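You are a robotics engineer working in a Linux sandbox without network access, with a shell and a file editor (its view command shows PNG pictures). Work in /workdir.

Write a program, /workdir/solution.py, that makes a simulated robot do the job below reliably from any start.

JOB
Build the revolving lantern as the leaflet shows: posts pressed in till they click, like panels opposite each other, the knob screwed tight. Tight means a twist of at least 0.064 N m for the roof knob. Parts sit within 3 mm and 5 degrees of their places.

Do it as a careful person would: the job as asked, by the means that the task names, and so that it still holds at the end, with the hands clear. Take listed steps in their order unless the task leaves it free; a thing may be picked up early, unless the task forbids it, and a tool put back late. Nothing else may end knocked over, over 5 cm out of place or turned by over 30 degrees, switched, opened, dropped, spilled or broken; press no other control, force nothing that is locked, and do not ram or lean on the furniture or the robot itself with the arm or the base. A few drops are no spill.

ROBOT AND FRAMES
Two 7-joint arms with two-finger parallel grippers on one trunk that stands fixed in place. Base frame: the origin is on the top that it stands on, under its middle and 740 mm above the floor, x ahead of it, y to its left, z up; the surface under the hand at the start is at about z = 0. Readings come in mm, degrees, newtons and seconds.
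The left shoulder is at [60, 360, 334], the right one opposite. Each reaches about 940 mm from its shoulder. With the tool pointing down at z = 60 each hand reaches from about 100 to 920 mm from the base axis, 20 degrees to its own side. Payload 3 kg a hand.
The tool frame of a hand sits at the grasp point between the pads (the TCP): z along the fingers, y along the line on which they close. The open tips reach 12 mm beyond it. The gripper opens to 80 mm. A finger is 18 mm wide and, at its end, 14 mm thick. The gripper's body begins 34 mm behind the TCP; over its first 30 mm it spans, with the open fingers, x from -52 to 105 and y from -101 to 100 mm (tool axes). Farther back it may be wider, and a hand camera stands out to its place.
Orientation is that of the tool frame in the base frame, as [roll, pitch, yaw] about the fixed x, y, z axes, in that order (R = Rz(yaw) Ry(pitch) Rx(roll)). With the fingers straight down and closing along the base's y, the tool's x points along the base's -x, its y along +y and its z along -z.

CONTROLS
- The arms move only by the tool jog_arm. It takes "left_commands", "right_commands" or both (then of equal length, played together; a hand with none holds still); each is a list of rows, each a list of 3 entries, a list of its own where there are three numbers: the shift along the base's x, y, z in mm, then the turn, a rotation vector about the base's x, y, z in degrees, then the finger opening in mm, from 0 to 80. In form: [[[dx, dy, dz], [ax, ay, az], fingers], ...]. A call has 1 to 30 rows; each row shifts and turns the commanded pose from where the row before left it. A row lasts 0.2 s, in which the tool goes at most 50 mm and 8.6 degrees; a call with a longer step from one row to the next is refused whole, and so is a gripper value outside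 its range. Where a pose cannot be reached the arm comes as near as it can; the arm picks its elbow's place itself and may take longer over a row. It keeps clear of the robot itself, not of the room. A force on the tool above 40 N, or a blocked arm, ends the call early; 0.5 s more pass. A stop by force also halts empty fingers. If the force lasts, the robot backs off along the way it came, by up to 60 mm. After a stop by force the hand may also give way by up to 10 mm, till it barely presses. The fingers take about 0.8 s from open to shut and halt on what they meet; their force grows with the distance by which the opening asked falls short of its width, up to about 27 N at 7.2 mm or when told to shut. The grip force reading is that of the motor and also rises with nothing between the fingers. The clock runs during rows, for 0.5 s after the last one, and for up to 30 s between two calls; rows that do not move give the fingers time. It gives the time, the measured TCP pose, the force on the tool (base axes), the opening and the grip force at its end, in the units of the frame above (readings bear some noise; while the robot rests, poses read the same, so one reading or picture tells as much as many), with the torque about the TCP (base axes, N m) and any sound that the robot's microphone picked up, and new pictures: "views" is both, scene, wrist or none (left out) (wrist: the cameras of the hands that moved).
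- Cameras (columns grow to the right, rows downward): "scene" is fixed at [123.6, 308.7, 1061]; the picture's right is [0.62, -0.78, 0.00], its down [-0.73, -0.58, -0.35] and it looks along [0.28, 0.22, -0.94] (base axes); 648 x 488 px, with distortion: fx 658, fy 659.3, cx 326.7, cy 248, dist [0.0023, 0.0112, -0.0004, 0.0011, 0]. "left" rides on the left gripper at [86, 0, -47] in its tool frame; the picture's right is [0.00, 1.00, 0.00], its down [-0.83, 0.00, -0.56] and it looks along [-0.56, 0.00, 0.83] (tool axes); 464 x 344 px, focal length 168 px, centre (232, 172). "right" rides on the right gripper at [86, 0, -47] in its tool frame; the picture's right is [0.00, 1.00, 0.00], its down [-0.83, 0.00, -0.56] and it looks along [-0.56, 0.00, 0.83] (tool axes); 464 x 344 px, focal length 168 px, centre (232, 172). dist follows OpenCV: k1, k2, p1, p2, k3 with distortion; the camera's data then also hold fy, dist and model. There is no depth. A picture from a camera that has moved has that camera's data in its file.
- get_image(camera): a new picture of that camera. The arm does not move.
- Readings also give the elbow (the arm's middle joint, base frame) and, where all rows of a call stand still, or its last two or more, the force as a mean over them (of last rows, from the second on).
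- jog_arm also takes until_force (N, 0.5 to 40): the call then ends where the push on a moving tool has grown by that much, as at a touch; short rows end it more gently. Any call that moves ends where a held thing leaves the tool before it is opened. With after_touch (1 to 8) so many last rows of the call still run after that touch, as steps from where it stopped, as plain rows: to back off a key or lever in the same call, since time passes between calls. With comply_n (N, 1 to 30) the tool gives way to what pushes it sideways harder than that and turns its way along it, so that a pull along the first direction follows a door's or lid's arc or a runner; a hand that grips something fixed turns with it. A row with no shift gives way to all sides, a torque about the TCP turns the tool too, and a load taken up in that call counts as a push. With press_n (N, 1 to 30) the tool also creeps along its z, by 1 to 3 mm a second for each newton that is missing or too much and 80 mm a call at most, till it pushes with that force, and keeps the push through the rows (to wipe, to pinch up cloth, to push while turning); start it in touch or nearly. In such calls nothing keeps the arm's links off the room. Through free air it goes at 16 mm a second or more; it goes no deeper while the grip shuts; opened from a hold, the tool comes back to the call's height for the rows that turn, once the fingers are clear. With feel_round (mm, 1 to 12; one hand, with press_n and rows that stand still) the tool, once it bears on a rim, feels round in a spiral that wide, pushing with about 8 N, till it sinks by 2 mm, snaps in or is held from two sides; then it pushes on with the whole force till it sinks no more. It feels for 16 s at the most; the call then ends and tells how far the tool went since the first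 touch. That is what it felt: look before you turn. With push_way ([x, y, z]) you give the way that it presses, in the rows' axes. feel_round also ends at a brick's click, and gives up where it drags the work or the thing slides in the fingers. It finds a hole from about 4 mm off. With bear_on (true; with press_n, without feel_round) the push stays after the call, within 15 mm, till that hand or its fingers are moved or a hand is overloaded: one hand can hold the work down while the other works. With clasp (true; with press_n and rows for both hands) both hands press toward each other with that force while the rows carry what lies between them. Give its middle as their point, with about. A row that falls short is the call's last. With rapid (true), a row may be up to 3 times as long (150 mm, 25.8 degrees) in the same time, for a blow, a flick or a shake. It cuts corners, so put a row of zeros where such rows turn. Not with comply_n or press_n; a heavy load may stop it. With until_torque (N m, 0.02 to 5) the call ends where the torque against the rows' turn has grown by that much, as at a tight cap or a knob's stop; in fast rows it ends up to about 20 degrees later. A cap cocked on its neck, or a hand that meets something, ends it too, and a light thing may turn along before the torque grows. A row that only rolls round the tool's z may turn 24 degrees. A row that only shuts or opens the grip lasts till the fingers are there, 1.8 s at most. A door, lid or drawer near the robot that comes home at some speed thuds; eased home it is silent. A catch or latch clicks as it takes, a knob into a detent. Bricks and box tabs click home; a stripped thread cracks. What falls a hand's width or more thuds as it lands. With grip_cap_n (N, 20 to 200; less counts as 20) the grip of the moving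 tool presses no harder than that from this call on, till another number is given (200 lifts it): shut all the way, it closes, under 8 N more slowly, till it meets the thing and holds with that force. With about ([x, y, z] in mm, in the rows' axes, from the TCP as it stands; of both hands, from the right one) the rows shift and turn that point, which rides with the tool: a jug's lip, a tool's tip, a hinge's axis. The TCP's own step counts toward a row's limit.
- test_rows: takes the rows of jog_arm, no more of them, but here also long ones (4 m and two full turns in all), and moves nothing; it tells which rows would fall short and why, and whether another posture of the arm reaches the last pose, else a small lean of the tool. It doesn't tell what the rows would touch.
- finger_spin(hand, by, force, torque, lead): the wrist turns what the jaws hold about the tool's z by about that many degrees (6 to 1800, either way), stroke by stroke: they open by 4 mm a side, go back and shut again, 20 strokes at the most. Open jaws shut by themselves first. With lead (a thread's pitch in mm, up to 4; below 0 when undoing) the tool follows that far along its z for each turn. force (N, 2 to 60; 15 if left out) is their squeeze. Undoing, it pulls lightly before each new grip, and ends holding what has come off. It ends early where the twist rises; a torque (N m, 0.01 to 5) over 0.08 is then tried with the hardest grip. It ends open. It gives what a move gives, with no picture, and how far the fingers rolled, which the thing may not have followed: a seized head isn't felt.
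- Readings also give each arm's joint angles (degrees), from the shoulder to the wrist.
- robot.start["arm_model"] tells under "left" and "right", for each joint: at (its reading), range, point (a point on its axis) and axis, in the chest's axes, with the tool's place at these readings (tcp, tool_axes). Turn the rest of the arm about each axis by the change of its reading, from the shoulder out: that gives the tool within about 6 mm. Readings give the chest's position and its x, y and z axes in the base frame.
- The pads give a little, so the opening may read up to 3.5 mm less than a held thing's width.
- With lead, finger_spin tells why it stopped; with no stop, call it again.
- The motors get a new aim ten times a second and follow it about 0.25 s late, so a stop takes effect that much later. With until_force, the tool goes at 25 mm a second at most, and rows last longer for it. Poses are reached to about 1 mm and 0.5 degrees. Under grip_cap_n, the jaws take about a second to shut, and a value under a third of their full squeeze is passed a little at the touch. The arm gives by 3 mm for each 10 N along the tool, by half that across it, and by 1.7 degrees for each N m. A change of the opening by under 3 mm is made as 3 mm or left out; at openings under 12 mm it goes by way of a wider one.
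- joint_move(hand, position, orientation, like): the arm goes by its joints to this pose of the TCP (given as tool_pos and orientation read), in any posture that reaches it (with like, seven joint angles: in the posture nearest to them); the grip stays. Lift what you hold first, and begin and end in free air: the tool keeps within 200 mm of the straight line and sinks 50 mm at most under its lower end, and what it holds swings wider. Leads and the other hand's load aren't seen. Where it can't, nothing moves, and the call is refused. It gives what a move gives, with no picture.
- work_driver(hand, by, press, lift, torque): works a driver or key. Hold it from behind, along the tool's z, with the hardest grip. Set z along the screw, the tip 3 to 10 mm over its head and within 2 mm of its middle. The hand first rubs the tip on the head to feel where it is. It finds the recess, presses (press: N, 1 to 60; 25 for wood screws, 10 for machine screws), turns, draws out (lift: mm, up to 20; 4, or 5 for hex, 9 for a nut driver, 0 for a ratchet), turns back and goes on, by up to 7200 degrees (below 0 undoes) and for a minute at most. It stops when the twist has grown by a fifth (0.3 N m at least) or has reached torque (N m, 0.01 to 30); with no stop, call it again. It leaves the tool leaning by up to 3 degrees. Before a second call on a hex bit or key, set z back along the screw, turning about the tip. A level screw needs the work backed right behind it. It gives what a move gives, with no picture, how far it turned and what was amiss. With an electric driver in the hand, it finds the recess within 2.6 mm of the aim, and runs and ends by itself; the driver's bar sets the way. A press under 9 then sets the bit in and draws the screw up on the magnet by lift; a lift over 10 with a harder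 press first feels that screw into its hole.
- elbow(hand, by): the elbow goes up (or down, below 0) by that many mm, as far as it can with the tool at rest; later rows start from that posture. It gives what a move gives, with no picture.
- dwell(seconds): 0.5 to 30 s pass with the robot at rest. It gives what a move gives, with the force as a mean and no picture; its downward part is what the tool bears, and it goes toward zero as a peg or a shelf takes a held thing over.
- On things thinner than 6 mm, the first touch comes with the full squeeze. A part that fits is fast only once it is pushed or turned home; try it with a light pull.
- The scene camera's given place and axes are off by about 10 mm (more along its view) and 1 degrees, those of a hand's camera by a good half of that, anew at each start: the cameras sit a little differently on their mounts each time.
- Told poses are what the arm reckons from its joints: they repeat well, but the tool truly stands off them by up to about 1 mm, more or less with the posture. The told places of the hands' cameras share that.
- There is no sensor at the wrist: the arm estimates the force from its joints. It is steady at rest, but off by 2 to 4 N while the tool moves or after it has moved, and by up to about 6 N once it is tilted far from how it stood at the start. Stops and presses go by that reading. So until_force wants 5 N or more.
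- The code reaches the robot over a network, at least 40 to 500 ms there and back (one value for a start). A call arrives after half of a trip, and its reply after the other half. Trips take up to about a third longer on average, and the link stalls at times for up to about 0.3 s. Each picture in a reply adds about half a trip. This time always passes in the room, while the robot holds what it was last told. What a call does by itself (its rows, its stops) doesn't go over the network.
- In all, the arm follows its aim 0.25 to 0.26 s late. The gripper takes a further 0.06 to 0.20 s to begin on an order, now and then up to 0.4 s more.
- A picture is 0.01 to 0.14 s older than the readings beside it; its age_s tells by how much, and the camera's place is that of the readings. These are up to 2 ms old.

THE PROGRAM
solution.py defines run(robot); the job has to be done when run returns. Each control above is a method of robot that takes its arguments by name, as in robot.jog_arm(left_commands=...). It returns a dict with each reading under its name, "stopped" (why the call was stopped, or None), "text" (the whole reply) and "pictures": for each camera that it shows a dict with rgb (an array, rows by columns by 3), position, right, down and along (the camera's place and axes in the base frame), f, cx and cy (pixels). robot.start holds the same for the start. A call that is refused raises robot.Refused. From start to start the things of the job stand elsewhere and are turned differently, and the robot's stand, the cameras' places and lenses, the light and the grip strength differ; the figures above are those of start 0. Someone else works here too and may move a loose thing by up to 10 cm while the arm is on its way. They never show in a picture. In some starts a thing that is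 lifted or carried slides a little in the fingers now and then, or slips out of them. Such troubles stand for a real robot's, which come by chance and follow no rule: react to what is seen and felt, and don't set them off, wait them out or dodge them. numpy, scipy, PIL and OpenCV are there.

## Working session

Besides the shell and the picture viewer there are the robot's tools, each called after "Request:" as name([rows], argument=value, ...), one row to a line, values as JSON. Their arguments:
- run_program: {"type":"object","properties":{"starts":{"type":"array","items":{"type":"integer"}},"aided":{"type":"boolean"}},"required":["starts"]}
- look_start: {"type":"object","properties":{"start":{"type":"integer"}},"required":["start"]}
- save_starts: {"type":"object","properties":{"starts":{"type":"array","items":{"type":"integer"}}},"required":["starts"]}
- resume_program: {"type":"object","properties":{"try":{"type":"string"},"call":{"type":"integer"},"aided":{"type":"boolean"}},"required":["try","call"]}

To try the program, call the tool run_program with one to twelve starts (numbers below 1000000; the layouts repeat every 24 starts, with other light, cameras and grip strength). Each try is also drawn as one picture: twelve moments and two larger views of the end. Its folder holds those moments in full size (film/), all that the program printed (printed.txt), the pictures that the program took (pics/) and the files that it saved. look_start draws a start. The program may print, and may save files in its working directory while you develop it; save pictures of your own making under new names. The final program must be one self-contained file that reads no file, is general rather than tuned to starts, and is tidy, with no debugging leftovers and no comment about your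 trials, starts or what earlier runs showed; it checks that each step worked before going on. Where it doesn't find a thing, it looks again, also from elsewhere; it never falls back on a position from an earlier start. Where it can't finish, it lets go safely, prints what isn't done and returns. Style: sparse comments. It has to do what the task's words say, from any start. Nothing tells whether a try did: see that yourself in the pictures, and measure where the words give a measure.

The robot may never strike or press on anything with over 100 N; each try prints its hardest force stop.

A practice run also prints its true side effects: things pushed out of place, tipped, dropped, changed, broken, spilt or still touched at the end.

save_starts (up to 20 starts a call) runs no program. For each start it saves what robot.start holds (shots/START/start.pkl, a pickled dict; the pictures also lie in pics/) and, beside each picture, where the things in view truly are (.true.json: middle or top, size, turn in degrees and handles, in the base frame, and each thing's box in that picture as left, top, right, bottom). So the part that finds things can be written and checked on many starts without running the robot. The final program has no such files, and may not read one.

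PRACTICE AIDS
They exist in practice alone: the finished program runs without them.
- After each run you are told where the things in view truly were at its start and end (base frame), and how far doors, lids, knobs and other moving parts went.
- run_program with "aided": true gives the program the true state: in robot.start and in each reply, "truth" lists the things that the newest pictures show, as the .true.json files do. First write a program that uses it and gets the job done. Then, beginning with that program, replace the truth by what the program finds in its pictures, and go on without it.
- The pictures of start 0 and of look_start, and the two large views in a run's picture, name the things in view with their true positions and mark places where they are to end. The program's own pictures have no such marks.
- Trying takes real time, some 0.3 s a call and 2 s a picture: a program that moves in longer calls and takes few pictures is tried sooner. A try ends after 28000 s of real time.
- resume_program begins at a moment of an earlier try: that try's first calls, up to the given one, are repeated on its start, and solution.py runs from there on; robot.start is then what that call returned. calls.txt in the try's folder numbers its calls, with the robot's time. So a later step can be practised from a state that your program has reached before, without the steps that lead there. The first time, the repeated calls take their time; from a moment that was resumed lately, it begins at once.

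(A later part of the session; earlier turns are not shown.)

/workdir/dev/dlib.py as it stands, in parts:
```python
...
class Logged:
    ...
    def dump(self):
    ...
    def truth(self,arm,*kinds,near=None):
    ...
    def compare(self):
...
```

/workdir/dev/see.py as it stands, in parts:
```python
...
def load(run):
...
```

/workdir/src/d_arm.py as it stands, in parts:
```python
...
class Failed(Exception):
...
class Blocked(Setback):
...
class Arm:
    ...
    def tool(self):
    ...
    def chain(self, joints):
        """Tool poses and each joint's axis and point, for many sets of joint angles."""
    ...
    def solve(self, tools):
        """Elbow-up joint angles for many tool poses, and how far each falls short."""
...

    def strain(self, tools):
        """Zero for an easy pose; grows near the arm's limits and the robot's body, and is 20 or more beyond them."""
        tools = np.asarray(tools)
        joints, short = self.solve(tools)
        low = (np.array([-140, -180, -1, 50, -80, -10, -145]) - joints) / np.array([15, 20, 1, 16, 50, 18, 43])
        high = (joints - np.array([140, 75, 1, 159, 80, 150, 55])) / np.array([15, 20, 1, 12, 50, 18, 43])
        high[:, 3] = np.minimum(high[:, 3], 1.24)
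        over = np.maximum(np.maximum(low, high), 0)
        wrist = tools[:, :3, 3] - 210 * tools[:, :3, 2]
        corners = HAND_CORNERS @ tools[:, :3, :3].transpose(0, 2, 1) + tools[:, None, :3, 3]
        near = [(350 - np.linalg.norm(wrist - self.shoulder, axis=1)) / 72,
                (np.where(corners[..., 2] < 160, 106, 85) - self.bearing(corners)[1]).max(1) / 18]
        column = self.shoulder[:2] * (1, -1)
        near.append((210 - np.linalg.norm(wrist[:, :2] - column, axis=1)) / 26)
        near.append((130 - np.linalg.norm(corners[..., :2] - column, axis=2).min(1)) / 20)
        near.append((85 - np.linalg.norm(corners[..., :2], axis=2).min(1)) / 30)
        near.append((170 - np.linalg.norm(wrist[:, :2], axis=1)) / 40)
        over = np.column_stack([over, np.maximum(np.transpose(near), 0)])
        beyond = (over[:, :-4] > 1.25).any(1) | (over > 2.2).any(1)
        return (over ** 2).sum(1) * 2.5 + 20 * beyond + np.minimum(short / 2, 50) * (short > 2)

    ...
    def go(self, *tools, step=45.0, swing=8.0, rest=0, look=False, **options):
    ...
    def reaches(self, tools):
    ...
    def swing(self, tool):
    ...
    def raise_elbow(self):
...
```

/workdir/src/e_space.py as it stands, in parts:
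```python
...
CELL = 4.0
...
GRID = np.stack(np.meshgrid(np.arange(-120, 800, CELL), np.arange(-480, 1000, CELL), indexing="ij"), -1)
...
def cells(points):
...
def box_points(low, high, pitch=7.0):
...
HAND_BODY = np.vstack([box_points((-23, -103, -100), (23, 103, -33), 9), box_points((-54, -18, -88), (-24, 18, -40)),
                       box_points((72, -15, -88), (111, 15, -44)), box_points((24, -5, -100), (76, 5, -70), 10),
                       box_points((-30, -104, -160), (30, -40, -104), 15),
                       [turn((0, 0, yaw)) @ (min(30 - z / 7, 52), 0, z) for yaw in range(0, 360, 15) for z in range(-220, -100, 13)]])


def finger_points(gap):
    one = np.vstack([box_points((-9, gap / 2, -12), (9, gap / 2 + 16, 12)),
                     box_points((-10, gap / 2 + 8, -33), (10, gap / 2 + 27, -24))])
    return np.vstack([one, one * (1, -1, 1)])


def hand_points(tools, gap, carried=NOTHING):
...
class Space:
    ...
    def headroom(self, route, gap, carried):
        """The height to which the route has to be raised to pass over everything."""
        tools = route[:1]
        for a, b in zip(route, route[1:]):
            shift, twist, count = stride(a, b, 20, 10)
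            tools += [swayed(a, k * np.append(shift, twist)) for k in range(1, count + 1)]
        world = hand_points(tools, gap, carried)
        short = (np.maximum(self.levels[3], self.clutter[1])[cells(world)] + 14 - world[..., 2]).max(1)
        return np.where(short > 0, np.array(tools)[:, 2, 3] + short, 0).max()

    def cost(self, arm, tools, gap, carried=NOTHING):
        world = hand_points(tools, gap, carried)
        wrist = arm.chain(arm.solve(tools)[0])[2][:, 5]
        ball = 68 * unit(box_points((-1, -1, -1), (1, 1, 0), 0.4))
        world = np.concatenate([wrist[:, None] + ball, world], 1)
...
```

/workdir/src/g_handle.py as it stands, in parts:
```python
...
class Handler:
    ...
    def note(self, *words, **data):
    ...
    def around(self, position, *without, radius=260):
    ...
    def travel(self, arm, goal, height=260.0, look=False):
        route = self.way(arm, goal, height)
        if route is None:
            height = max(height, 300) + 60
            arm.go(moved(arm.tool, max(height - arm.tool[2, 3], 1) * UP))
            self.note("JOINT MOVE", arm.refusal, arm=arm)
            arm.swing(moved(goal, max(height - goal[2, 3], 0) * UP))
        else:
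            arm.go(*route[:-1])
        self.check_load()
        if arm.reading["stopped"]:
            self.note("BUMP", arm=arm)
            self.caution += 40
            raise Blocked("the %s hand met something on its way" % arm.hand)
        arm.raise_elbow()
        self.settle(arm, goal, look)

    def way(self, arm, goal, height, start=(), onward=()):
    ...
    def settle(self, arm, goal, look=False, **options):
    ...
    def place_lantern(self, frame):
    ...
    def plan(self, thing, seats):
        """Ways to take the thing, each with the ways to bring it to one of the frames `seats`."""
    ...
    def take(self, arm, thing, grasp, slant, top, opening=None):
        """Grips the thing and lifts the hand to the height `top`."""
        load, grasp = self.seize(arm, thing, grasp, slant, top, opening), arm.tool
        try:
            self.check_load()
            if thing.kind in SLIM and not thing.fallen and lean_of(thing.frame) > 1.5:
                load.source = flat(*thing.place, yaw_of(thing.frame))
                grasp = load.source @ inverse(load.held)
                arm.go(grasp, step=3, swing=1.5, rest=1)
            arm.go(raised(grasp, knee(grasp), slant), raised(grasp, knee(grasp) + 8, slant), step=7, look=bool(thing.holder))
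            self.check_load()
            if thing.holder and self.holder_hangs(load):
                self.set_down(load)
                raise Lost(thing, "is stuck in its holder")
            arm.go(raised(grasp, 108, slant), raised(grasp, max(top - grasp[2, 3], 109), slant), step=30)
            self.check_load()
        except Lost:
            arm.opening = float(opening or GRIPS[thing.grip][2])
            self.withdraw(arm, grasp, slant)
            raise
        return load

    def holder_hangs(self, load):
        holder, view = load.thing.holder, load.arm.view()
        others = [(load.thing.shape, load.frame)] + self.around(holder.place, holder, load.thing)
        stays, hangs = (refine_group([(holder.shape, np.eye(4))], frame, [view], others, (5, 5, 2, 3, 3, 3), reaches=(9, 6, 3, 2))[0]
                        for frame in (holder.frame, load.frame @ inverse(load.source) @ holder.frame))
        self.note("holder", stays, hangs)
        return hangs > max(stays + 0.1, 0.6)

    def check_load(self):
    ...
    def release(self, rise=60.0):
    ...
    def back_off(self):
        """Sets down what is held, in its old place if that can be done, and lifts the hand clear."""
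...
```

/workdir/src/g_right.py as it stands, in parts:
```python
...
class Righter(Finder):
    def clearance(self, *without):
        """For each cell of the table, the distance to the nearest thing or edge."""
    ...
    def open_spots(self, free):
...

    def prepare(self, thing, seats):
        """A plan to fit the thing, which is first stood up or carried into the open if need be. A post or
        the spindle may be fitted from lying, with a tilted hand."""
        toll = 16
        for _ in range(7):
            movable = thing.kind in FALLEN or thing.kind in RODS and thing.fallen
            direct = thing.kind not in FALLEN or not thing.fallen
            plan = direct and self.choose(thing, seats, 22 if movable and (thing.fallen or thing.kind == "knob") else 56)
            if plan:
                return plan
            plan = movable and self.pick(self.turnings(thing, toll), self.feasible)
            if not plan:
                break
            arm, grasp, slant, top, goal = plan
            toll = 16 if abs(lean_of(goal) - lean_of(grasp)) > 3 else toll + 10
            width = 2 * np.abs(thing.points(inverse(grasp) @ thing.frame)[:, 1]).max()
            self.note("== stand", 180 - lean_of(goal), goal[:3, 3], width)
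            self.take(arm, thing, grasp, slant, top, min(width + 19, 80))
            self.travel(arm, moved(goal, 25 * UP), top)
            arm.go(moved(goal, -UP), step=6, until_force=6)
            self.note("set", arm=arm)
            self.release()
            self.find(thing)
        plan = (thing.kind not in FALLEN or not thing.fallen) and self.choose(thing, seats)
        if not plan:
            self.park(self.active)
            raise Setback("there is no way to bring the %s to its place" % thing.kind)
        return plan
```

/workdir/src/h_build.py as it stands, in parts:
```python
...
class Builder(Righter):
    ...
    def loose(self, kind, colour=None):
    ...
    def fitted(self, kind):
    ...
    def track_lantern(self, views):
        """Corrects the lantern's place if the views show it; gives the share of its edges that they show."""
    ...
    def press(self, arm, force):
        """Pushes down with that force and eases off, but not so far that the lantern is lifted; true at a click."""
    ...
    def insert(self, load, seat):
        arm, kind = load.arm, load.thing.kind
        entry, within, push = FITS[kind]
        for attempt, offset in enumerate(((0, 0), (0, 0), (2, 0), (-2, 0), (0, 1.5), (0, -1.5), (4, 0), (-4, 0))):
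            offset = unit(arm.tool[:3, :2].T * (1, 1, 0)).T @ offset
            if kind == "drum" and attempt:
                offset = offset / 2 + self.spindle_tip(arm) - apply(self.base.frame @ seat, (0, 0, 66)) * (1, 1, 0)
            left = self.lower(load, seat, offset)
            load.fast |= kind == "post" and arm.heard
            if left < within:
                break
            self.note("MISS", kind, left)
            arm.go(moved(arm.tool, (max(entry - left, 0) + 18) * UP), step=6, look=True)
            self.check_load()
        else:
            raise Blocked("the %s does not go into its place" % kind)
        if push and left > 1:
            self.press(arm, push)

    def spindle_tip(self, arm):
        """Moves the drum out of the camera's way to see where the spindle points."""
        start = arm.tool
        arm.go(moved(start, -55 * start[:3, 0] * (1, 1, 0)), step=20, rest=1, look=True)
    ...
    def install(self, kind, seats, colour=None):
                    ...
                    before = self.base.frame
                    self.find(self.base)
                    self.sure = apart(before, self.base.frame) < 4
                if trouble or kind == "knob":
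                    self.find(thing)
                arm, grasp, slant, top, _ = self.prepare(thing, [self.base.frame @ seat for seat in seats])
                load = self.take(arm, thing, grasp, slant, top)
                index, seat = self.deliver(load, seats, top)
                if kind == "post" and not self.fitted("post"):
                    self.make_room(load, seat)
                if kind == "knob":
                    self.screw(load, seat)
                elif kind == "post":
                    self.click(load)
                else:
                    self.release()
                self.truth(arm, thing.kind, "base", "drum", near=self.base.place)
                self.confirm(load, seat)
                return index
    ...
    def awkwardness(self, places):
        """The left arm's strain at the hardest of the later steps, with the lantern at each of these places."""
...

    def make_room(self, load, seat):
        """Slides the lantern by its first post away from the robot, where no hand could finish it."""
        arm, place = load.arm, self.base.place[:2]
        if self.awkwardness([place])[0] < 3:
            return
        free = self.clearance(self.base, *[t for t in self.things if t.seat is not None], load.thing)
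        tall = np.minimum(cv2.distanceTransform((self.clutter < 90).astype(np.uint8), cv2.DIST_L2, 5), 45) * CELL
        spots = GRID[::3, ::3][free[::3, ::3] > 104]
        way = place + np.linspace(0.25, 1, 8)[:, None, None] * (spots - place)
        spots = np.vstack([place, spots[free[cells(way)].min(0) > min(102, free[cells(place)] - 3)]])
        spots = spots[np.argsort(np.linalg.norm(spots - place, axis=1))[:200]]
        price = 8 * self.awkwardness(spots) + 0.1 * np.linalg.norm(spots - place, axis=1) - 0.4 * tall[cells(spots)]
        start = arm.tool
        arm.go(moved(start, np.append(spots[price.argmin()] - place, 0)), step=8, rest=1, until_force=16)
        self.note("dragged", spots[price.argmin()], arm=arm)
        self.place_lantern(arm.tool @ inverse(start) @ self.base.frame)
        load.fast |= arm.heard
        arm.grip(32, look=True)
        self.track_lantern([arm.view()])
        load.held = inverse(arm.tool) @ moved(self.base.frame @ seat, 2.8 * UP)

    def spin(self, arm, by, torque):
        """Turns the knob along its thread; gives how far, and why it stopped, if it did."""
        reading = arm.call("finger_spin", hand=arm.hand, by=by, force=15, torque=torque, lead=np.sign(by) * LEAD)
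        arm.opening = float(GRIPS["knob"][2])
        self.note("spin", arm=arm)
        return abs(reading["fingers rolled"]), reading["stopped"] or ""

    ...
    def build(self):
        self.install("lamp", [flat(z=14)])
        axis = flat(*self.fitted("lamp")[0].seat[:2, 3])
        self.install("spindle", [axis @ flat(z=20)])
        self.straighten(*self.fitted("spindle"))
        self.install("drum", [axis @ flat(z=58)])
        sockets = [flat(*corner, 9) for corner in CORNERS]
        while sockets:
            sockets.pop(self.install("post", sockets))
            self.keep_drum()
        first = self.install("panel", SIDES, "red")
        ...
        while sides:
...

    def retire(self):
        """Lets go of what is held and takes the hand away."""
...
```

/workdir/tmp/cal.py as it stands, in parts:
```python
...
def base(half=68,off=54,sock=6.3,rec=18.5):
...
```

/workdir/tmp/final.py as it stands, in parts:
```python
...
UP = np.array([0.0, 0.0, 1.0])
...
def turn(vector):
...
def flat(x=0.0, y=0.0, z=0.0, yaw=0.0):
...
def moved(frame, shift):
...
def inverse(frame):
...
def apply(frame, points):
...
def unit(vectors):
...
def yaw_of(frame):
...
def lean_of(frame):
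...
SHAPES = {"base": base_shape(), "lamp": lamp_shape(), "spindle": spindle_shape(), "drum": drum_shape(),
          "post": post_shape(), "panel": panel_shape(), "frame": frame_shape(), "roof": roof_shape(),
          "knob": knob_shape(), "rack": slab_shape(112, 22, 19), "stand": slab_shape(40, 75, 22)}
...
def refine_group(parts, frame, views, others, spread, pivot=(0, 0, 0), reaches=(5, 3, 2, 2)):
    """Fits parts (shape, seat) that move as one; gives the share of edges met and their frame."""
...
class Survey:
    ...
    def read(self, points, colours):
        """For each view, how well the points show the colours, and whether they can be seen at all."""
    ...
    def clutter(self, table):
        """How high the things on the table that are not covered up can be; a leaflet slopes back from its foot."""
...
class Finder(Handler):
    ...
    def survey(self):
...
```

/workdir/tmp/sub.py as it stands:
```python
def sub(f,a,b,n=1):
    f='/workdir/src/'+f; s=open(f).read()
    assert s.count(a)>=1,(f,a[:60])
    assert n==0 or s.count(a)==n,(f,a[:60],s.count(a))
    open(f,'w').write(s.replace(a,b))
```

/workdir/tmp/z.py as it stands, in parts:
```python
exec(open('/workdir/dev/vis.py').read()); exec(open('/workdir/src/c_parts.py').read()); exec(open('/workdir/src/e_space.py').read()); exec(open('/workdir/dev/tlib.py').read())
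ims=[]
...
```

```bash
cd /workdir && cp -r src tmp/src_060 && cat > tmp/p61.py <<'E'
exec(open('/workdir/tmp/sub.py').read())
sub('e_space.py','''def finger_points(gap):''','''BOWL = unit(box_points((-1, -1, -1), (1, 1, 0), 0.4))


def finger_points(gap):''')
sub('e_space.py','''(0, 0, yaw)) @ (min(30 - z / 7, 52), 0, z) for yaw in range(0, 360, 15) for z in range(-220, -100, 13)]])


BOWL''','''(0, 0, yaw)) @ (min(30 - z / 7, 52), 0, z) for yaw in range(0, 360, 15) for z in range(-220, -100, 13)]])
BOWL''')
sub('e_space.py','''        world = hand_points(tools, gap, carried)
        wrist = arm.chain(arm.solve(tools)[0])[2][:, 5]
        ball = 68 * unit(box_points((-1, -1, -1), (1, 1, 0), 0.4))
        world = np.concatenate([wrist[:, None] + ball, world], 1)
        body = np.arange(world.shape[1]) < len(ball) + len(HAND_BODY)
        where, z = cells(world), world[..., 2]
        cost = sum(np.minimum((z < heights[where]).sum(1) / 4.0, 1.0) * price for heights, price in zip(self.clutter, (20, 4)))
''','''        wrist, *swung = arm.wrists(tools, (0, -40, 40))
        world = np.concatenate([wrist[:, 0, None] + 68 * BOWL, wrist[:, 1, None] + 46 * BOWL, hand_points(tools, gap, carried)], 1)
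        body = np.arange(world.shape[1]) < 2 * len(BOWL) + len(HAND_BODY)
        where, z = cells(world), world[..., 2]
        cost = sum(np.minimum((z < heights[where]).sum(1) / 4.0, 1.0) * price for heights, price in zip(self.clutter, (20, 4)))
        swung = np.concatenate(swung, 1)[:, :, None] + 56 * BOWL
        cost += 6 * (swung[..., 2] < np.maximum(self.levels[1], self.clutter[0])[cells(swung)]).any((1, 2))
''')
sub('d_arm.py','''    def strain(self, tools):''','''    def wrists(self, tools, swings):
        """The middles of the wrist and of the forearm's end beside it, swung by those angles round the tools' axes."""
        tools = np.asarray(tools)
        _, axes, points = self.chain(self.solve(tools)[0])
        local = (np.stack([points[:, 5], points[:, 5] + 80 * axes[:, 5]], 1) - tools[:, None, :3, 3]) @ tools[:, :3, :3]
        return [local @ turn((0, 0, swing)) @ tools[:, :3, :3].transpose(0, 2, 1) + tools[:, None, :3, 3] for swing in swings]

    def strain(self, tools):''')
sub('g_handle.py','''        route = self.way(arm, goal, height)
        if route is None:
            height = max(height, 300) + 60
            arm.go(moved(arm.tool, max(height - arm.tool[2, 3], 1) * UP))
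            self.note("JOINT MOVE", arm.refusal, arm=arm)
            arm.swing(moved(goal, max(height - goal[2, 3], 0) * UP))
        else:
            arm.go(*route[:-1])
        self.check_load()
        if arm.reading["stopped"]:
            self.note("BUMP", arm=arm)
            self.caution += 40
            raise Blocked("the %s hand met something on its way" % arm.hand)
        arm.raise_elbow()
        self.settle(arm, goal, look)
''','''        for attempt in range(3):
            route = self.way(arm, goal, height) if attempt < 2 else None
            if route is None:
                height = max(height, 300) + 60
                arm.go(moved(arm.tool, max(height - arm.tool[2, 3], 1) * UP))
                self.note("JOINT MOVE", arm.refusal, arm=arm)
                arm.swing(moved(goal, max(height - goal[2, 3], 0) * UP))
            arrived = route is None or arm.go(*route[:-1])
            self.check_load()
            if arm.reading["stopped"]:
                self.note("BUMP", arm=arm)
                self.caution += 40
                raise Blocked("the %s hand met something on its way" % arm.hand)
            arm.raise_elbow()
            if arrived:
                break
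            self.note("REROUTE", arm=arm)
        self.settle(arm, goal, look)
''')
sub('g_handle.py','''            if thing.holder and self.holder_hangs(load):''','''            if thing.holder and self.hangs(thing.holder, load, load.source):''')
sub('g_handle.py','''    def holder_hangs(self, load):
        holder, view = load.thing.holder, load.arm.view()
        others = [(load.thing.shape, load.frame)] + self.around(holder.place, holder, load.thing)
        stays, hangs = (refine_group([(holder.shape, np.eye(4))], frame, [view], others, (5, 5, 2, 3, 3, 3), reaches=(9, 6, 3, 2))[0]
                        for frame in (holder.frame, load.frame @ inverse(load.source) @ holder.frame))
        self.note("holder", stays, hangs)
''','''    def hangs(self, thing, load, source):
        """Whether the thing has come along with the held one, which was lifted off it at the frame `source`."""
        others, views = [(load.thing.shape, load.frame)] + self.around(thing.place, thing, load.thing), [load.arm.view()]
        stays, hangs = (refine_group([(thing.shape, np.eye(4))], frame, views, others, (5, 5, 2, 3, 3, 3), reaches=(9, 6, 3, 2))[0]
                        for frame in (thing.frame, load.frame @ inverse(source) @ thing.frame))
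        self.note("holder", stays, hangs)
''')
sub('h_build.py','''            load.fast |= kind == "post" and arm.heard
            if left < within:
                break
            self.note("MISS", kind, left)
            arm.go(moved(arm.tool, (max(entry - left, 0) + 18) * UP), step=6, look=True)
            self.check_load()
''','''            load.fast |= kind == "post" and arm.heard
            if kind == "knob" and left >= within:
                self.press(arm, 7)
                left = load.frame[2, 3] - seat[2, 3]
            if left < within:
                break
            self.note("MISS", kind, left)
            stop = load.frame
            arm.go(moved(arm.tool, (max(entry - left, 0) + 18) * UP), step=6, look=True)
            self.check_load()
            if kind == "knob" and self.hangs(*self.fitted("roof"), load, stop):
                arm.go(moved(stop, -8 * UP) @ inverse(load.held), step=3, until_force=7)
                break
''')
sub('g_right.py','''    def prepare(self, thing, seats):''','''    def carry(self, thing, plan, opening=None):
        """Takes the thing, sets it down at the plan's goal and looks where it has come to rest."""
        arm, grasp, slant, top, goal = plan
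        self.take(arm, thing, grasp, slant, top, opening)
        self.travel(arm, moved(goal, 25 * UP), top)
        arm.go(moved(goal, -UP), step=6, until_force=6)
        self.note("set", arm=arm)
        self.release()
        self.find(thing)

    def prepare(self, thing, seats):''')
sub('g_right.py','''            arm, grasp, slant, top, goal = plan
            toll = 16''','''            grasp, goal = plan[1], plan[4]
            toll = 16''')
sub('g_right.py','''            self.take(arm, thing, grasp, slant, top, min(width + 19, 80))
            self.travel(arm, moved(goal, 25 * UP), top)
            arm.go(moved(goal, -UP), step=6, until_force=6)
            self.note("set", arm=arm)
            self.release()
            self.find(thing)
''','''            self.carry(thing, plan, min(width + 19, 80))
''')
s=open('/workdir/src/h_build.py').read()
a=s.index('    def make_room(self'); b=s.index('    def spin(self')
s=s[:a]+'''    def sites(self, *without):
        """Places that the base can be slid to once those things are gone, the best first, and their prices."""
        place, free = self.base.place[:2], self.clearance(self.base, *without)
        tall = np.minimum(cv2.distanceTransform((self.clutter < 90).astype(np.uint8), cv2.DIST_L2, 5), 45) * CELL
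        spots = GRID[::3, ::3][free[::3, ::3] > 104]
        way = place + np.linspace(0.25, 1, 8)[:, None, None] * (spots - place)
        spots = np.vstack([place, spots[free[cells(way)].min(0) > min(102, free[cells(place)] - 3)]])
        spots = spots[np.argsort(np.linalg.norm(spots - place, axis=1))[:200]]
        prices = 8 * self.awkwardness(spots) + 0.1 * np.linalg.norm(spots - place, axis=1) - 0.4 * tall[cells(spots)]
        return spots[prices.argsort()], np.sort(prices)

    @property
    def cramped(self):
        """Whether the base stands so near the robot that no hand could finish the lantern there."""
        return self.awkwardness([self.base.place[:2]])[0] > 3

    def clear_site(self):
        """Carries the drum aside if it stands where the base has to go."""
        (lamp,), (drum,) = self.loose("lamp"), self.loose("drum")
        for _ in range(3 * self.cramped):
            spots, prices = self.sites(lamp, drum)
            self.note("sites", spots[0], prices[0], self.sites(lamp)[0][0], self.sites(lamp)[1][0])
            if self.sites(lamp)[1][0] < prices[0] + 6:
                return
            lane = np.linspace(self.base.place[:2], spots[0], 12)
            free = np.minimum(self.clearance(drum), np.linalg.norm(GRID[..., None, :] - lane, axis=3).min(2) - 100)
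            try:
                self.carry(drum, self.prepare(drum, [flat(*spot) for spot in self.open_spots(free)]))
            except Setback as setback:
                self.note("Setback:", setback)
                self.back_off()
                self.find(drum)

    def slide_base(self, load):
        """Draws the base to a better place by the lamp in its well."""
        arm, start, space = load.arm, load.arm.tool, self.space(self.base, load.thing)
        spots, prices = (column[:40] for column in self.sites(load.thing))
        lanes = [[moved(start, np.append(share * (spot - self.base.place[:2]), 0)) for share in (0.25, 0.5, 0.75, 1)] for spot in spots]
        prices = prices + [(space.cost(arm, lane, load.gap + 14) + arm.strain(lane)).max() for lane in lanes]
        for k in prices.argsort()[:10]:
            if arm.reaches(lanes[k] + [moved(lanes[k][-1], 60 * UP)]):
                arm.go(lanes[k][-1], step=8, rest=1, look=True, until_force=16)
                self.note("dragged", spots[k], prices[k], arm=arm)
                self.check_load()
                self.place_lantern(moved(self.base.frame, (arm.tool - start)[:3, 3] * (1, 1, 0)))
                self.track_lantern([arm.view()])
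                return

'''+s[b:]
open('/workdir/src/h_build.py','w').write(s)
sub('h_build.py','''                if kind == "post" and not self.fitted("post"):
                    self.make_room(load, seat)
''','''                if kind == "lamp" and self.cramped:
                    self.slide_base(load)
''')
sub('h_build.py','''        self.install("lamp", [flat(z=14)])''','''        self.clear_site()
        self.install("lamp", [flat(z=14)])''')
E
python3 tmp/p61.py && cat > dev/e18.py <<'E'
class Dev(Logged,Builder):
    def find(self,thing,least=0.55):
        try: super().find(thing,least)
        finally:
            self.truth(self.active,thing.kind,near=thing.place)
            self.note('found',thing.kind,apply(thing.frame,(0,0,{'lamp':12,'spindle':52,'drum':29,'post':68.5,'knob':18}.get(thing.kind,0))),lean_of(thing.frame))
    def install(self,kind,*a):
        if kind=='post': raise Failed('enough')
        r=super().install(kind,*a); self.note('found base at',self.base.place,yaw_of(self.base.frame),self.awkwardness([self.base.place[:2]])); return r
def run(robot):
    d=Dev(robot)
    try: d.survey(); d.compare(); d.build(); d.note('DONE')
    except Exception: d.note('EXC',traceback.format_exc()[-900:])
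    try: d.retire()
    except Exception: d.note('EXC',traceback.format_exc()[-900:])
    d.note('doubts',d.doubts); d.dump()
E
./mk e18; cat tmp/t21.py | head -30; ls shots | tr '\n' ' '
```

```text
import sys,time
exec(open('/workdir/dev/see.py').read().split("if __name__")[0])
body=(robot_shape([np.array([60,360,334.]),np.array([60,-360,334.])]),np.eye(4)); names={id(v):k for k,v in SHAPES.items()}; ims=[]
for a in sys.argv[1:]:
    run,idx=a.split(':'); L=load(run)
    for t in idx.split(','):
        E=L[int(t)]; views=[e[0] for e in E]; kind=names[id(E[0][2])]
        for e in E: e[0].camera=e[1]
        others=[body]+E[0][4]; alike=[o for o in E[0][4] if names[id(o[0])] in OUTLINES[kind][4]]
        S=Survey(views,[body]+alike); t0=time.time()
        c=np.mean([v.camera[:3,3]+v.camera[:3,2]*(v.camera[2,3]-30)/-v.camera[2,2] for v in views],0)
        region=(S.table()>0)&((np.linalg.norm(GRID-c[:2],axis=2)<220)|(len(views)>4))
        R=sorted(S.anyhow(kind,region,[flat(*c[:2])],others),key=lambda e:-0.5*e[0]-e[1])
        print(run,t,len(views),'%.1fs'%(time.time()-t0),[(round(float(r[0]),2),round(float(r[1]),2),round(float(lean_of(r[2]))),apply(r[2],(0,0,MIDDLE[kind])).round().tolist()) for r in R[:1]+R[6:7]])
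        if R: ims.append((t,overlay([(views[0],views[0].camera,SHAPES[kind],R[0][2],others)],330,30)))
mont(ims,'/workdir/tmp/a.png',4,1)
0 1 10 11 12 13 14 15 16 17 18 19 2 20 21 22 23 3 4 5 6 7 8 9 
```

```bash
cd /workdir && cat > tmp/t31.py <<'E'
import sys
exec(open('/workdir/dev/see.py').read().split("if __name__")[0])
names={id(v):k for k,v in SHAPES.items()}
for run,idxs,rise in (('060_start48',[153],19.1),('050_start1',[147,153,159],18.7)):
    L=load(run)
    for i in idxs:
        view,cam,shape,frame,others=L[i][0]; view.camera=cam
        roof=[o for o in others if names.get(id(o[0]))=='roof'][0]
        rest=[(shape,frame)]+[o for o in others if o is not roof]
        print(run,i,[round(float(refine_group([(roof[0],np.eye(4))],f,[view],rest,(5,5,2,3,3,3),reaches=(9,6,3,2))[0]),2) for f in (roof[1],moved(roof[1],rise*UP))])
E
python3 tmp/t31.py
```

```text
060_start48 153 [0.64, 0.98]
Traceback (most recent call last):
  File "/workdir/tmp/t31.py", line 8, in <module>
    roof=[o for o in others if names.get(id(o[0]))=='roof'][0]
         ~~~~~~~~~~~~~~~~~~~~~~~~~~~~~~~~~~~~~~~~~~~~~~~~~~^^^
IndexError: list index out of range
```

Request:
run_program(starts=[48,55,56,60,62,63,67,70], aided=true)

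```text
start 48: the program ran to its end; ended at 376 s after 179 calls; force stops 0; side effects: none; picture: runs/061_start48/film.png
truly, at the start (base frame, mm): lantern base middle [344.0, 285.0, 11.0], turned -150.0 degrees; red lantern panel middle [450.0, 713.0, 59.0], turned -71.0 degrees; yellow lantern panel middle [526.0, 739.0, 59.0], turned -71.0 degrees; red lantern panel middle [488.0, 726.0, 59.0], turned -71.0 degrees; yellow lantern panel middle [564.0, 752.0, 59.0], turned -71.0 degrees; round lamp middle [315.0, 811.0, 12.0], turned -50.0 degrees; brass spindle middle [162.0, 666.0, 56.0], turned -85.0 degrees; picture drum middle [491.0, 307.0, 29.0], turned 103.0 degrees; top frame middle [219.0, 514.0, 6.0], turned 68.0 degrees; lantern roof middle [443.0, 513.0, 36.0], turned -94.0 degrees; grooved post middle [342.0, 680.0, 75.0], turned -85.0 degrees; grooved post middle [297.0, 677.0, 75.0], turned -85.0 degrees; grooved post middle [252.0, 673.0, 75.0], turned -85.0 degrees; grooved post middle [207.0, 669.0, 75.0], turned -85.0 degrees; roof knob middle [259.0, 748.0, 13.0], turned 168.0 degrees; mill leaflet middle [649.0, -135.0, 133.0], turned -90.0 degrees
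truly, at the end (base frame, mm): lantern base middle [347.0, 285.0, 11.0], turned -150.0 degrees; red lantern panel middle [450.0, 713.0, 59.0], turned -71.0 degrees; yellow lantern panel middle [526.0, 739.0, 59.0], turned -71.0 degrees; red lantern panel middle [488.0, 726.0, 59.0], turned -71.0 degrees; yellow lantern panel middle [564.0, 752.0, 59.0], turned -71.0 degrees; round lamp middle [347.0, 286.0, 26.0], turned -145.0 degrees; brass spindle middle [347.0, 286.0, 72.0], turned 93.0 degrees; picture drum middle [347.0, 286.0, 87.0], turned -17.0 degrees; top frame middle [219.0, 514.0, 6.0], turned 68.0 degrees; lantern roof middle [443.0, 513.0, 36.0], turned -94.0 degrees; grooved post middle [342.0, 680.0, 75.0], turned -85.0 degrees; grooved post middle [297.0, 676.0, 75.0], turned -85.0 degrees; grooved post middle [252.0, 673.0, 75.0], turned -85.0 degrees; grooved post middle [207.0, 669.0, 75.0], turned -85.0 degrees; roof knob middle [259.0, 748.0, 13.0], turned 168.0 degrees

start 55: the program ran to its end; ended at 366 s after 341 calls; force stops 0; side effects: none; picture: runs/061_start55/film.png
truly, at the start (base frame, mm): lantern base middle [182.0, 47.0, 11.0], turned -151.0 degrees; red lantern panel middle [346.0, 468.0, 59.0], turned -73.0 degrees; yellow lantern panel middle [422.0, 492.0, 59.0], turned -73.0 degrees; red lantern panel middle [384.0, 480.0, 59.0], turned -73.0 degrees; yellow lantern panel middle [461.0, 503.0, 59.0], turned -73.0 degrees; round lamp middle [523.0, 404.0, 12.0], turned 99.0 degrees; brass spindle middle [240.0, 360.0, 56.0], turned -90.0 degrees; picture drum middle [380.0, -59.0, 29.0], turned -116.0 degrees; top frame middle [256.0, 245.0, 6.0], turned -93.0 degrees; lantern roof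 middle [423.0, 164.0, 36.0], turned 79.0 degrees; grooved post middle [420.0, 360.0, 75.0], turned -90.0 degrees; grooved post middle [375.0, 360.0, 75.0], turned -90.0 degrees; grooved post middle [330.0, 360.0, 75.0], turned -90.0 degrees; grooved post middle [285.0, 360.0, 75.0], turned -90.0 degrees; roof knob middle [161.0, 427.0, 13.0], turned 155.0 degrees; lantern leaflet middle [631.0, 136.0, 133.0], turned -93.0 degrees
truly, at the end (base frame, mm): lantern base middle [228.0, -22.0, 11.0], turned -151.0 degrees; red lantern panel middle [346.0, 468.0, 59.0], turned -73.0 degrees; yellow lantern panel middle [422.0, 492.0, 59.0], turned -73.0 degrees; red lantern panel middle [384.0, 480.0, 59.0], turned -73.0 degrees; yellow lantern panel middle [461.0, 503.0, 59.0], turned -73.0 degrees; round lamp middle [230.0, -23.0, 26.0], turned -28.0 degrees; picture drum middle [229.0, -24.0, 87.0], turned -158.0 degrees; top frame middle [256.0, 245.0, 6.0], turned -93.0 degrees; lantern roof middle [423.0, 164.0, 36.0], turned 79.0 degrees; grooved post middle [420.0, 360.0, 75.0], turned -90.0 degrees; grooved post middle [375.0, 360.0, 75.0], turned -90.0 degrees; grooved post middle [330.0, 360.0, 75.0], turned -90.0 degrees; grooved post middle [285.0, 360.0, 75.0], turned -90.0 degrees

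start 56: the program ran to its end; ended at 610 s after 642 calls; force stops 0; side effects: none; picture: runs/061_start56/film.png
truly, at the start (base frame, mm): lantern base middle [292.0, 107.0, 11.0], turned 95.0 degrees; red lantern panel middle [246.0, 593.0, 59.0], turned -93.0 degrees; yellow lantern panel middle [326.0, 588.0, 59.0], turned -93.0 degrees; red lantern panel middle [286.0, 590.0, 59.0], turned -93.0 degrees; yellow lantern panel middle [366.0, 586.0, 59.0], turned -93.0 degrees; round lamp middle [199.0, 473.0, 12.0], turned 167.0 degrees; brass spindle middle [304.0, 482.0, 56.0], turned -94.0 degrees; picture drum middle [454.0, 146.0, 29.0], turned 160.0 degrees; top frame middle [245.0, 339.0, 6.0], turned 5.0 degrees; lantern roof middle [447.0, 341.0, 36.0], turned -89.0 degrees; grooved post middle [483.0, 468.0, 75.0], turned -94.0 degrees; grooved post middle [439.0, 471.0, 75.0], turned -94.0 degrees; grooved post middle [394.0, 475.0, 75.0], turned -94.0 degrees; grooved post middle [349.0, 478.0, 75.0], turned -94.0 degrees; roof knob middle [64.0, 583.0, 13.0], turned -132.0 degrees; lantern leaflet middle [635.0, 261.0, 133.0], turned -88.0 degrees
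truly, at the end (base frame, mm): lantern base middle [296.0, 104.0, 11.0], turned 95.0 degrees; red lantern panel middle [246.0, 593.0, 59.0], turned -93.0 degrees; yellow lantern panel middle [326.0, 588.0, 59.0], turned -93.0 degrees; red lantern panel middle [286.0, 590.0, 59.0], turned -93.0 degrees; yellow lantern panel middle [366.0, 586.0, 59.0], turned -93.0 degrees; round lamp middle [295.0, 105.0, 26.0], turned 33.0 degrees; brass spindle middle [294.0, 103.0, 72.0], turned 45.0 degrees; picture drum middle [293.0, 102.0, 87.0], turned 175.0 degrees; top frame middle [245.0, 339.0, 6.0], turned 5.0 degrees; lantern roof middle [447.0, 341.0, 36.0], turned -89.0 degrees; grooved post middle [483.0, 468.0, 75.0], turned -94.0 degrees; grooved post middle [439.0, 471.0, 75.0], turned -94.0 degrees; grooved post middle [394.0, 475.0, 75.0], turned -94.0 degrees; grooved post middle [349.0, 478.0, 75.0], turned -94.0 degrees; roof knob middle [64.0, 583.0, 13.0], turned -132.0 degrees

start 60: the program ran to its end; ended at 443 s after 190 calls; force stops 0; side effects: none; picture: runs/061_start60/film.png
truly, at the start (base frame, mm): lantern base middle [250.0, 197.0, 11.0], turned 64.0 degrees; red lantern panel middle [440.0, 653.0, 59.0], turned -91.0 degrees; yellow lantern panel middle [520.0, 651.0, 59.0], turned -91.0 degrees; red lantern panel middle [480.0, 652.0, 59.0], turned -91.0 degrees; yellow lantern panel middle [560.0, 651.0, 59.0], turned -91.0 degrees; round lamp middle [226.0, 638.0, 12.0], turned 11.0 degrees; brass spindle middle [251.0, 565.0, 56.0], turned -91.0 degrees; picture drum middle [441.0, 248.0, 29.0], turned 118.0 degrees; top frame middle [254.0, 424.0, 6.0], turned 27.0 degrees; lantern roof middle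 [445.0, 411.0, 36.0], turned -87.0 degrees; grooved post middle [431.0, 561.0, 75.0], turned -91.0 degrees; grooved post middle [386.0, 562.0, 75.0], turned -91.0 degrees; grooved post middle [341.0, 563.0, 75.0], turned -91.0 degrees; grooved post middle [296.0, 564.0, 75.0], turned -91.0 degrees; roof knob middle [111.0, 644.0, 13.0], turned 170.0 degrees; feed guide middle [421.0, -45.0, 46.0], turned -90.0 degrees
truly, at the end (base frame, mm): lantern base middle [256.0, 197.0, 11.0], turned 65.0 degrees; red lantern panel middle [440.0, 653.0, 59.0], turned -91.0 degrees; yellow lantern panel middle [520.0, 651.0, 59.0], turned -91.0 degrees; red lantern panel middle [480.0, 652.0, 59.0], turned -91.0 degrees; yellow lantern panel middle [560.0, 651.0, 59.0], turned -91.0 degrees; round lamp middle [255.0, 197.0, 26.0], turned -122.0 degrees; brass spindle middle [254.0, 197.0, 72.0], turned 46.0 degrees; picture drum middle [254.0, 197.0, 87.0], turned -77.0 degrees; top frame middle [254.0, 424.0, 6.0], turned 27.0 degrees; lantern roof middle [445.0, 411.0, 36.0], turned -87.0 degrees; grooved post middle [431.0, 561.0, 75.0], turned -91.0 degrees; grooved post middle [386.0, 562.0, 75.0], turned -91.0 degrees; grooved post middle [341.0, 563.0, 75.0], turned -91.0 degrees; grooved post middle [296.0, 563.0, 75.0], turned -91.0 degrees; roof knob middle [111.0, 644.0, 13.0], turned 170.0 degrees

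start 62: the program ran to its end; ended at 401 s after 193 calls; force stops 0; side effects: none; picture: runs/061_start62/film.png
truly, at the start (base frame, mm): lantern base middle [216.0, 210.0, 11.0], turned -136.0 degrees; red lantern panel middle [415.0, 691.0, 59.0], turned -102.0 degrees; yellow lantern panel middle [493.0, 673.0, 59.0], turned -102.0 degrees; red lantern panel middle [454.0, 682.0, 59.0], turned -102.0 degrees; yellow lantern panel middle [532.0, 665.0, 59.0], turned -102.0 degrees; round lamp middle [156.0, 655.0, 12.0], turned 98.0 degrees; brass spindle middle [171.0, 573.0, 56.0], turned -89.0 degrees; picture drum middle [429.0, 146.0, 29.0], turned -67.0 degrees; top frame middle [268.0, 440.0, 6.0], turned 169.0 degrees; lantern roof middle [440.0, 380.0, 36.0], turned -178.0 degrees; grooved post middle [351.0, 576.0, 75.0], turned -89.0 degrees; grooved post middle [306.0, 575.0, 75.0], turned -89.0 degrees; grooved post middle [261.0, 574.0, 75.0], turned -89.0 degrees; grooved post middle [216.0, 574.0, 75.0], turned -89.0 degrees; roof knob middle [490.0, 513.0, 13.0], turned -102.0 degrees; feed guide middle [421.0, -45.0, 46.0], turned -90.0 degrees
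truly, at the end (base frame, mm): lantern base middle [227.0, 210.0, 11.0], turned -136.0 degrees; red lantern panel middle [415.0, 691.0, 59.0], turned -102.0 degrees; yellow lantern panel middle [493.0, 673.0, 59.0], turned -102.0 degrees; red lantern panel middle [454.0, 682.0, 59.0], turned -102.0 degrees; yellow lantern panel middle [532.0, 665.0, 59.0], turned -102.0 degrees; round lamp middle [226.0, 210.0, 26.0], turned -21.0 degrees; brass spindle middle [226.0, 211.0, 72.0], turned 90.0 degrees; picture drum middle [226.0, 210.0, 87.0], turned 8.0 degrees; top frame middle [268.0, 440.0, 6.0], turned 169.0 degrees; lantern roof middle [440.0, 380.0, 36.0], turned -178.0 degrees; grooved post middle [351.0, 576.0, 75.0], turned -89.0 degrees; grooved post middle [306.0, 575.0, 75.0], turned -89.0 degrees; grooved post middle [261.0, 574.0, 75.0], turned -89.0 degrees; grooved post middle [216.0, 574.0, 75.0], turned -89.0 degrees; roof knob middle [490.0, 513.0, 13.0], turned -102.0 degrees

start 63: the program ran to its end; ended at 482 s after 213 calls; force stops 0; side effects: none; picture: runs/061_start63/film.png
truly, at the start (base frame, mm): lantern base middle [261.0, 185.0, 11.0], turned -43.0 degrees; red lantern panel middle [352.0, 675.0, 59.0], turned -90.0 degrees; yellow lantern panel middle [432.0, 675.0, 59.0], turned -90.0 degrees; red lantern panel middle [392.0, 675.0, 59.0], turned -90.0 degrees; yellow lantern panel middle [472.0, 675.0, 59.0], turned -90.0 degrees; round lamp middle [549.0, 682.0, 12.0], turned 122.0 degrees; brass spindle middle [212.0, 554.0, 56.0], turned -87.0 degrees; picture drum middle [417.0, 193.0, 29.0], turned 48.0 degrees; top frame middle [244.0, 396.0, 6.0], turned 12.0 degrees; lantern roof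 middle [420.0, 395.0, 36.0], turned 81.0 degrees; grooved post middle [392.0, 562.0, 75.0], turned -87.0 degrees; grooved post middle [347.0, 560.0, 75.0], turned -87.0 degrees; grooved post middle [302.0, 558.0, 75.0], turned -87.0 degrees; grooved post middle [257.0, 556.0, 75.0], turned -87.0 degrees; roof knob middle [183.0, 617.0, 13.0], turned 11.0 degrees; feed guide middle [421.0, -45.0, 46.0], turned -90.0 degrees
truly, at the end (base frame, mm): lantern base middle [382.0, 182.0, 11.0], turned -39.0 degrees; red lantern panel middle [352.0, 675.0, 59.0], turned -90.0 degrees; yellow lantern panel middle [432.0, 675.0, 59.0], turned -90.0 degrees; red lantern panel middle [392.0, 675.0, 59.0], turned -90.0 degrees; yellow lantern panel middle [472.0, 675.0, 59.0], turned -90.0 degrees; round lamp middle [384.0, 182.0, 26.0], turned 40.0 degrees; brass spindle middle [384.0, 182.0, 72.0], turned 51.0 degrees; picture drum middle [385.0, 182.0, 87.0], turned -92.0 degrees; top frame middle [244.0, 396.0, 6.0], turned 12.0 degrees; lantern roof middle [420.0, 395.0, 36.0], turned 81.0 degrees; grooved post middle [392.0, 562.0, 75.0], turned -87.0 degrees; grooved post middle [347.0, 560.0, 75.0], turned -87.0 degrees; grooved post middle [302.0, 558.0, 75.0], turned -87.0 degrees; grooved post middle [257.0, 556.0, 75.0], turned -87.0 degrees; roof knob middle [183.0, 617.0, 13.0], turned 11.0 degrees

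start 67: the program ran to its end; ended at 428 s after 190 calls; force stops 0; side effects: none; picture: runs/061_start67/film.png
truly, at the start (base frame, mm): lantern base middle [232.0, 201.0, 11.0], turned 107.0 degrees; red lantern panel middle [244.0, 703.0, 59.0], turned -94.0 degrees; yellow lantern panel middle [324.0, 698.0, 59.0], turned -94.0 degrees; red lantern panel middle [284.0, 701.0, 59.0], turned -94.0 degrees; yellow lantern panel middle [364.0, 695.0, 59.0], turned -94.0 degrees; round lamp middle [113.0, 571.0, 12.0], turned -23.0 degrees; brass spindle middle [273.0, 585.0, 56.0], turned -91.0 degrees; picture drum middle [442.0, 223.0, 29.0], turned 71.0 degrees; top frame middle [284.0, 383.0, 6.0], turned -89.0 degrees; lantern roof middle [442.0, 463.0, 36.0], turned 174.0 degrees; grooved post middle [453.0, 582.0, 75.0], turned -91.0 degrees; grooved post middle [408.0, 583.0, 75.0], turned -91.0 degrees; grooved post middle [363.0, 583.0, 75.0], turned -91.0 degrees; grooved post middle [318.0, 584.0, 75.0], turned -91.0 degrees; roof knob middle [135.0, 509.0, 13.0], turned -164.0 degrees; feed guide middle [421.0, -45.0, 46.0], turned -90.0 degrees
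truly, at the end (base frame, mm): lantern base middle [236.0, 200.0, 11.0], turned 107.0 degrees; red lantern panel middle [244.0, 703.0, 59.0], turned -94.0 degrees; yellow lantern panel middle [324.0, 698.0, 59.0], turned -94.0 degrees; red lantern panel middle [284.0, 701.0, 59.0], turned -94.0 degrees; yellow lantern panel middle [364.0, 695.0, 59.0], turned -94.0 degrees; round lamp middle [235.0, 201.0, 26.0], turned 164.0 degrees; brass spindle middle [237.0, 200.0, 72.0], turned 86.0 degrees; picture drum middle [239.0, 200.0, 87.0], turned -81.0 degrees; top frame middle [284.0, 383.0, 6.0], turned -89.0 degrees; lantern roof middle [442.0, 463.0, 36.0], turned 174.0 degrees; grooved post middle [453.0, 582.0, 75.0], turned -91.0 degrees; grooved post middle [408.0, 583.0, 75.0], turned -91.0 degrees; grooved post middle [363.0, 583.0, 75.0], turned -91.0 degrees; grooved post middle [318.0, 584.0, 75.0], turned -91.0 degrees; roof knob middle [135.0, 509.0, 13.0], turned -164.0 degrees

start 70: the program ran to its end; ended at 408 s after 203 calls; force stops 0; side effects: none; picture: runs/061_start70/film.png
truly, at the start (base frame, mm): lantern base middle [199.0, -163.0, 11.0], turned -6.0 degrees; red lantern panel middle [445.0, 248.0, 59.0], turned -77.0 degrees; yellow lantern panel middle [523.0, 266.0, 59.0], turned -77.0 degrees; red lantern panel middle [484.0, 257.0, 59.0], turned -77.0 degrees; yellow lantern panel middle [562.0, 274.0, 59.0], turned -77.0 degrees; round lamp middle [294.0, 300.0, 12.0], turned -159.0 degrees; brass spindle middle [162.0, 234.0, 56.0], turned -93.0 degrees; picture drum middle [481.0, -171.0, 29.0], turned 165.0 degrees; top frame middle [179.0, 65.0, 6.0], turned -37.0 degrees; lantern roof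 middle [430.0, 28.0, 36.0], turned -91.0 degrees; grooved post middle [342.0, 225.0, 75.0], turned -93.0 degrees; grooved post middle [297.0, 227.0, 75.0], turned -93.0 degrees; grooved post middle [252.0, 230.0, 75.0], turned -93.0 degrees; grooved post middle [207.0, 232.0, 75.0], turned -93.0 degrees; roof knob middle [226.0, 323.0, 13.0], turned -6.0 degrees; lantern leaflet middle [644.0, -36.0, 133.0], turned -93.0 degrees
truly, at the end (base frame, mm): lantern base middle [217.0, -148.0, 11.0], turned -4.0 degrees; red lantern panel middle [445.0, 248.0, 59.0], turned -77.0 degrees; yellow lantern panel middle [523.0, 266.0, 59.0], turned -77.0 degrees; red lantern panel middle [484.0, 257.0, 59.0], turned -77.0 degrees; yellow lantern panel middle [562.0, 274.0, 59.0], turned -77.0 degrees; round lamp middle [218.0, -149.0, 26.0], turned 97.0 degrees; brass spindle middle [218.0, -149.0, 72.0], turned -49.0 degrees; picture drum middle [218.0, -150.0, 87.0], turned 32.0 degrees; top frame middle [179.0, 65.0, 6.0], turned -37.0 degrees; lantern roof middle [430.0, 28.0, 36.0], turned -91.0 degrees; grooved post middle [342.0, 225.0, 75.0], turned -93.0 degrees; grooved post middle [297.0, 227.0, 75.0], turned -93.0 degrees; grooved post middle [252.0, 230.0, 75.0], turned -93.0 degrees; grooved post middle [207.0, 232.0, 75.0], turned -93.0 degrees; roof knob middle [226.0, 323.0, 13.0], turned -6.0 degrees
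```

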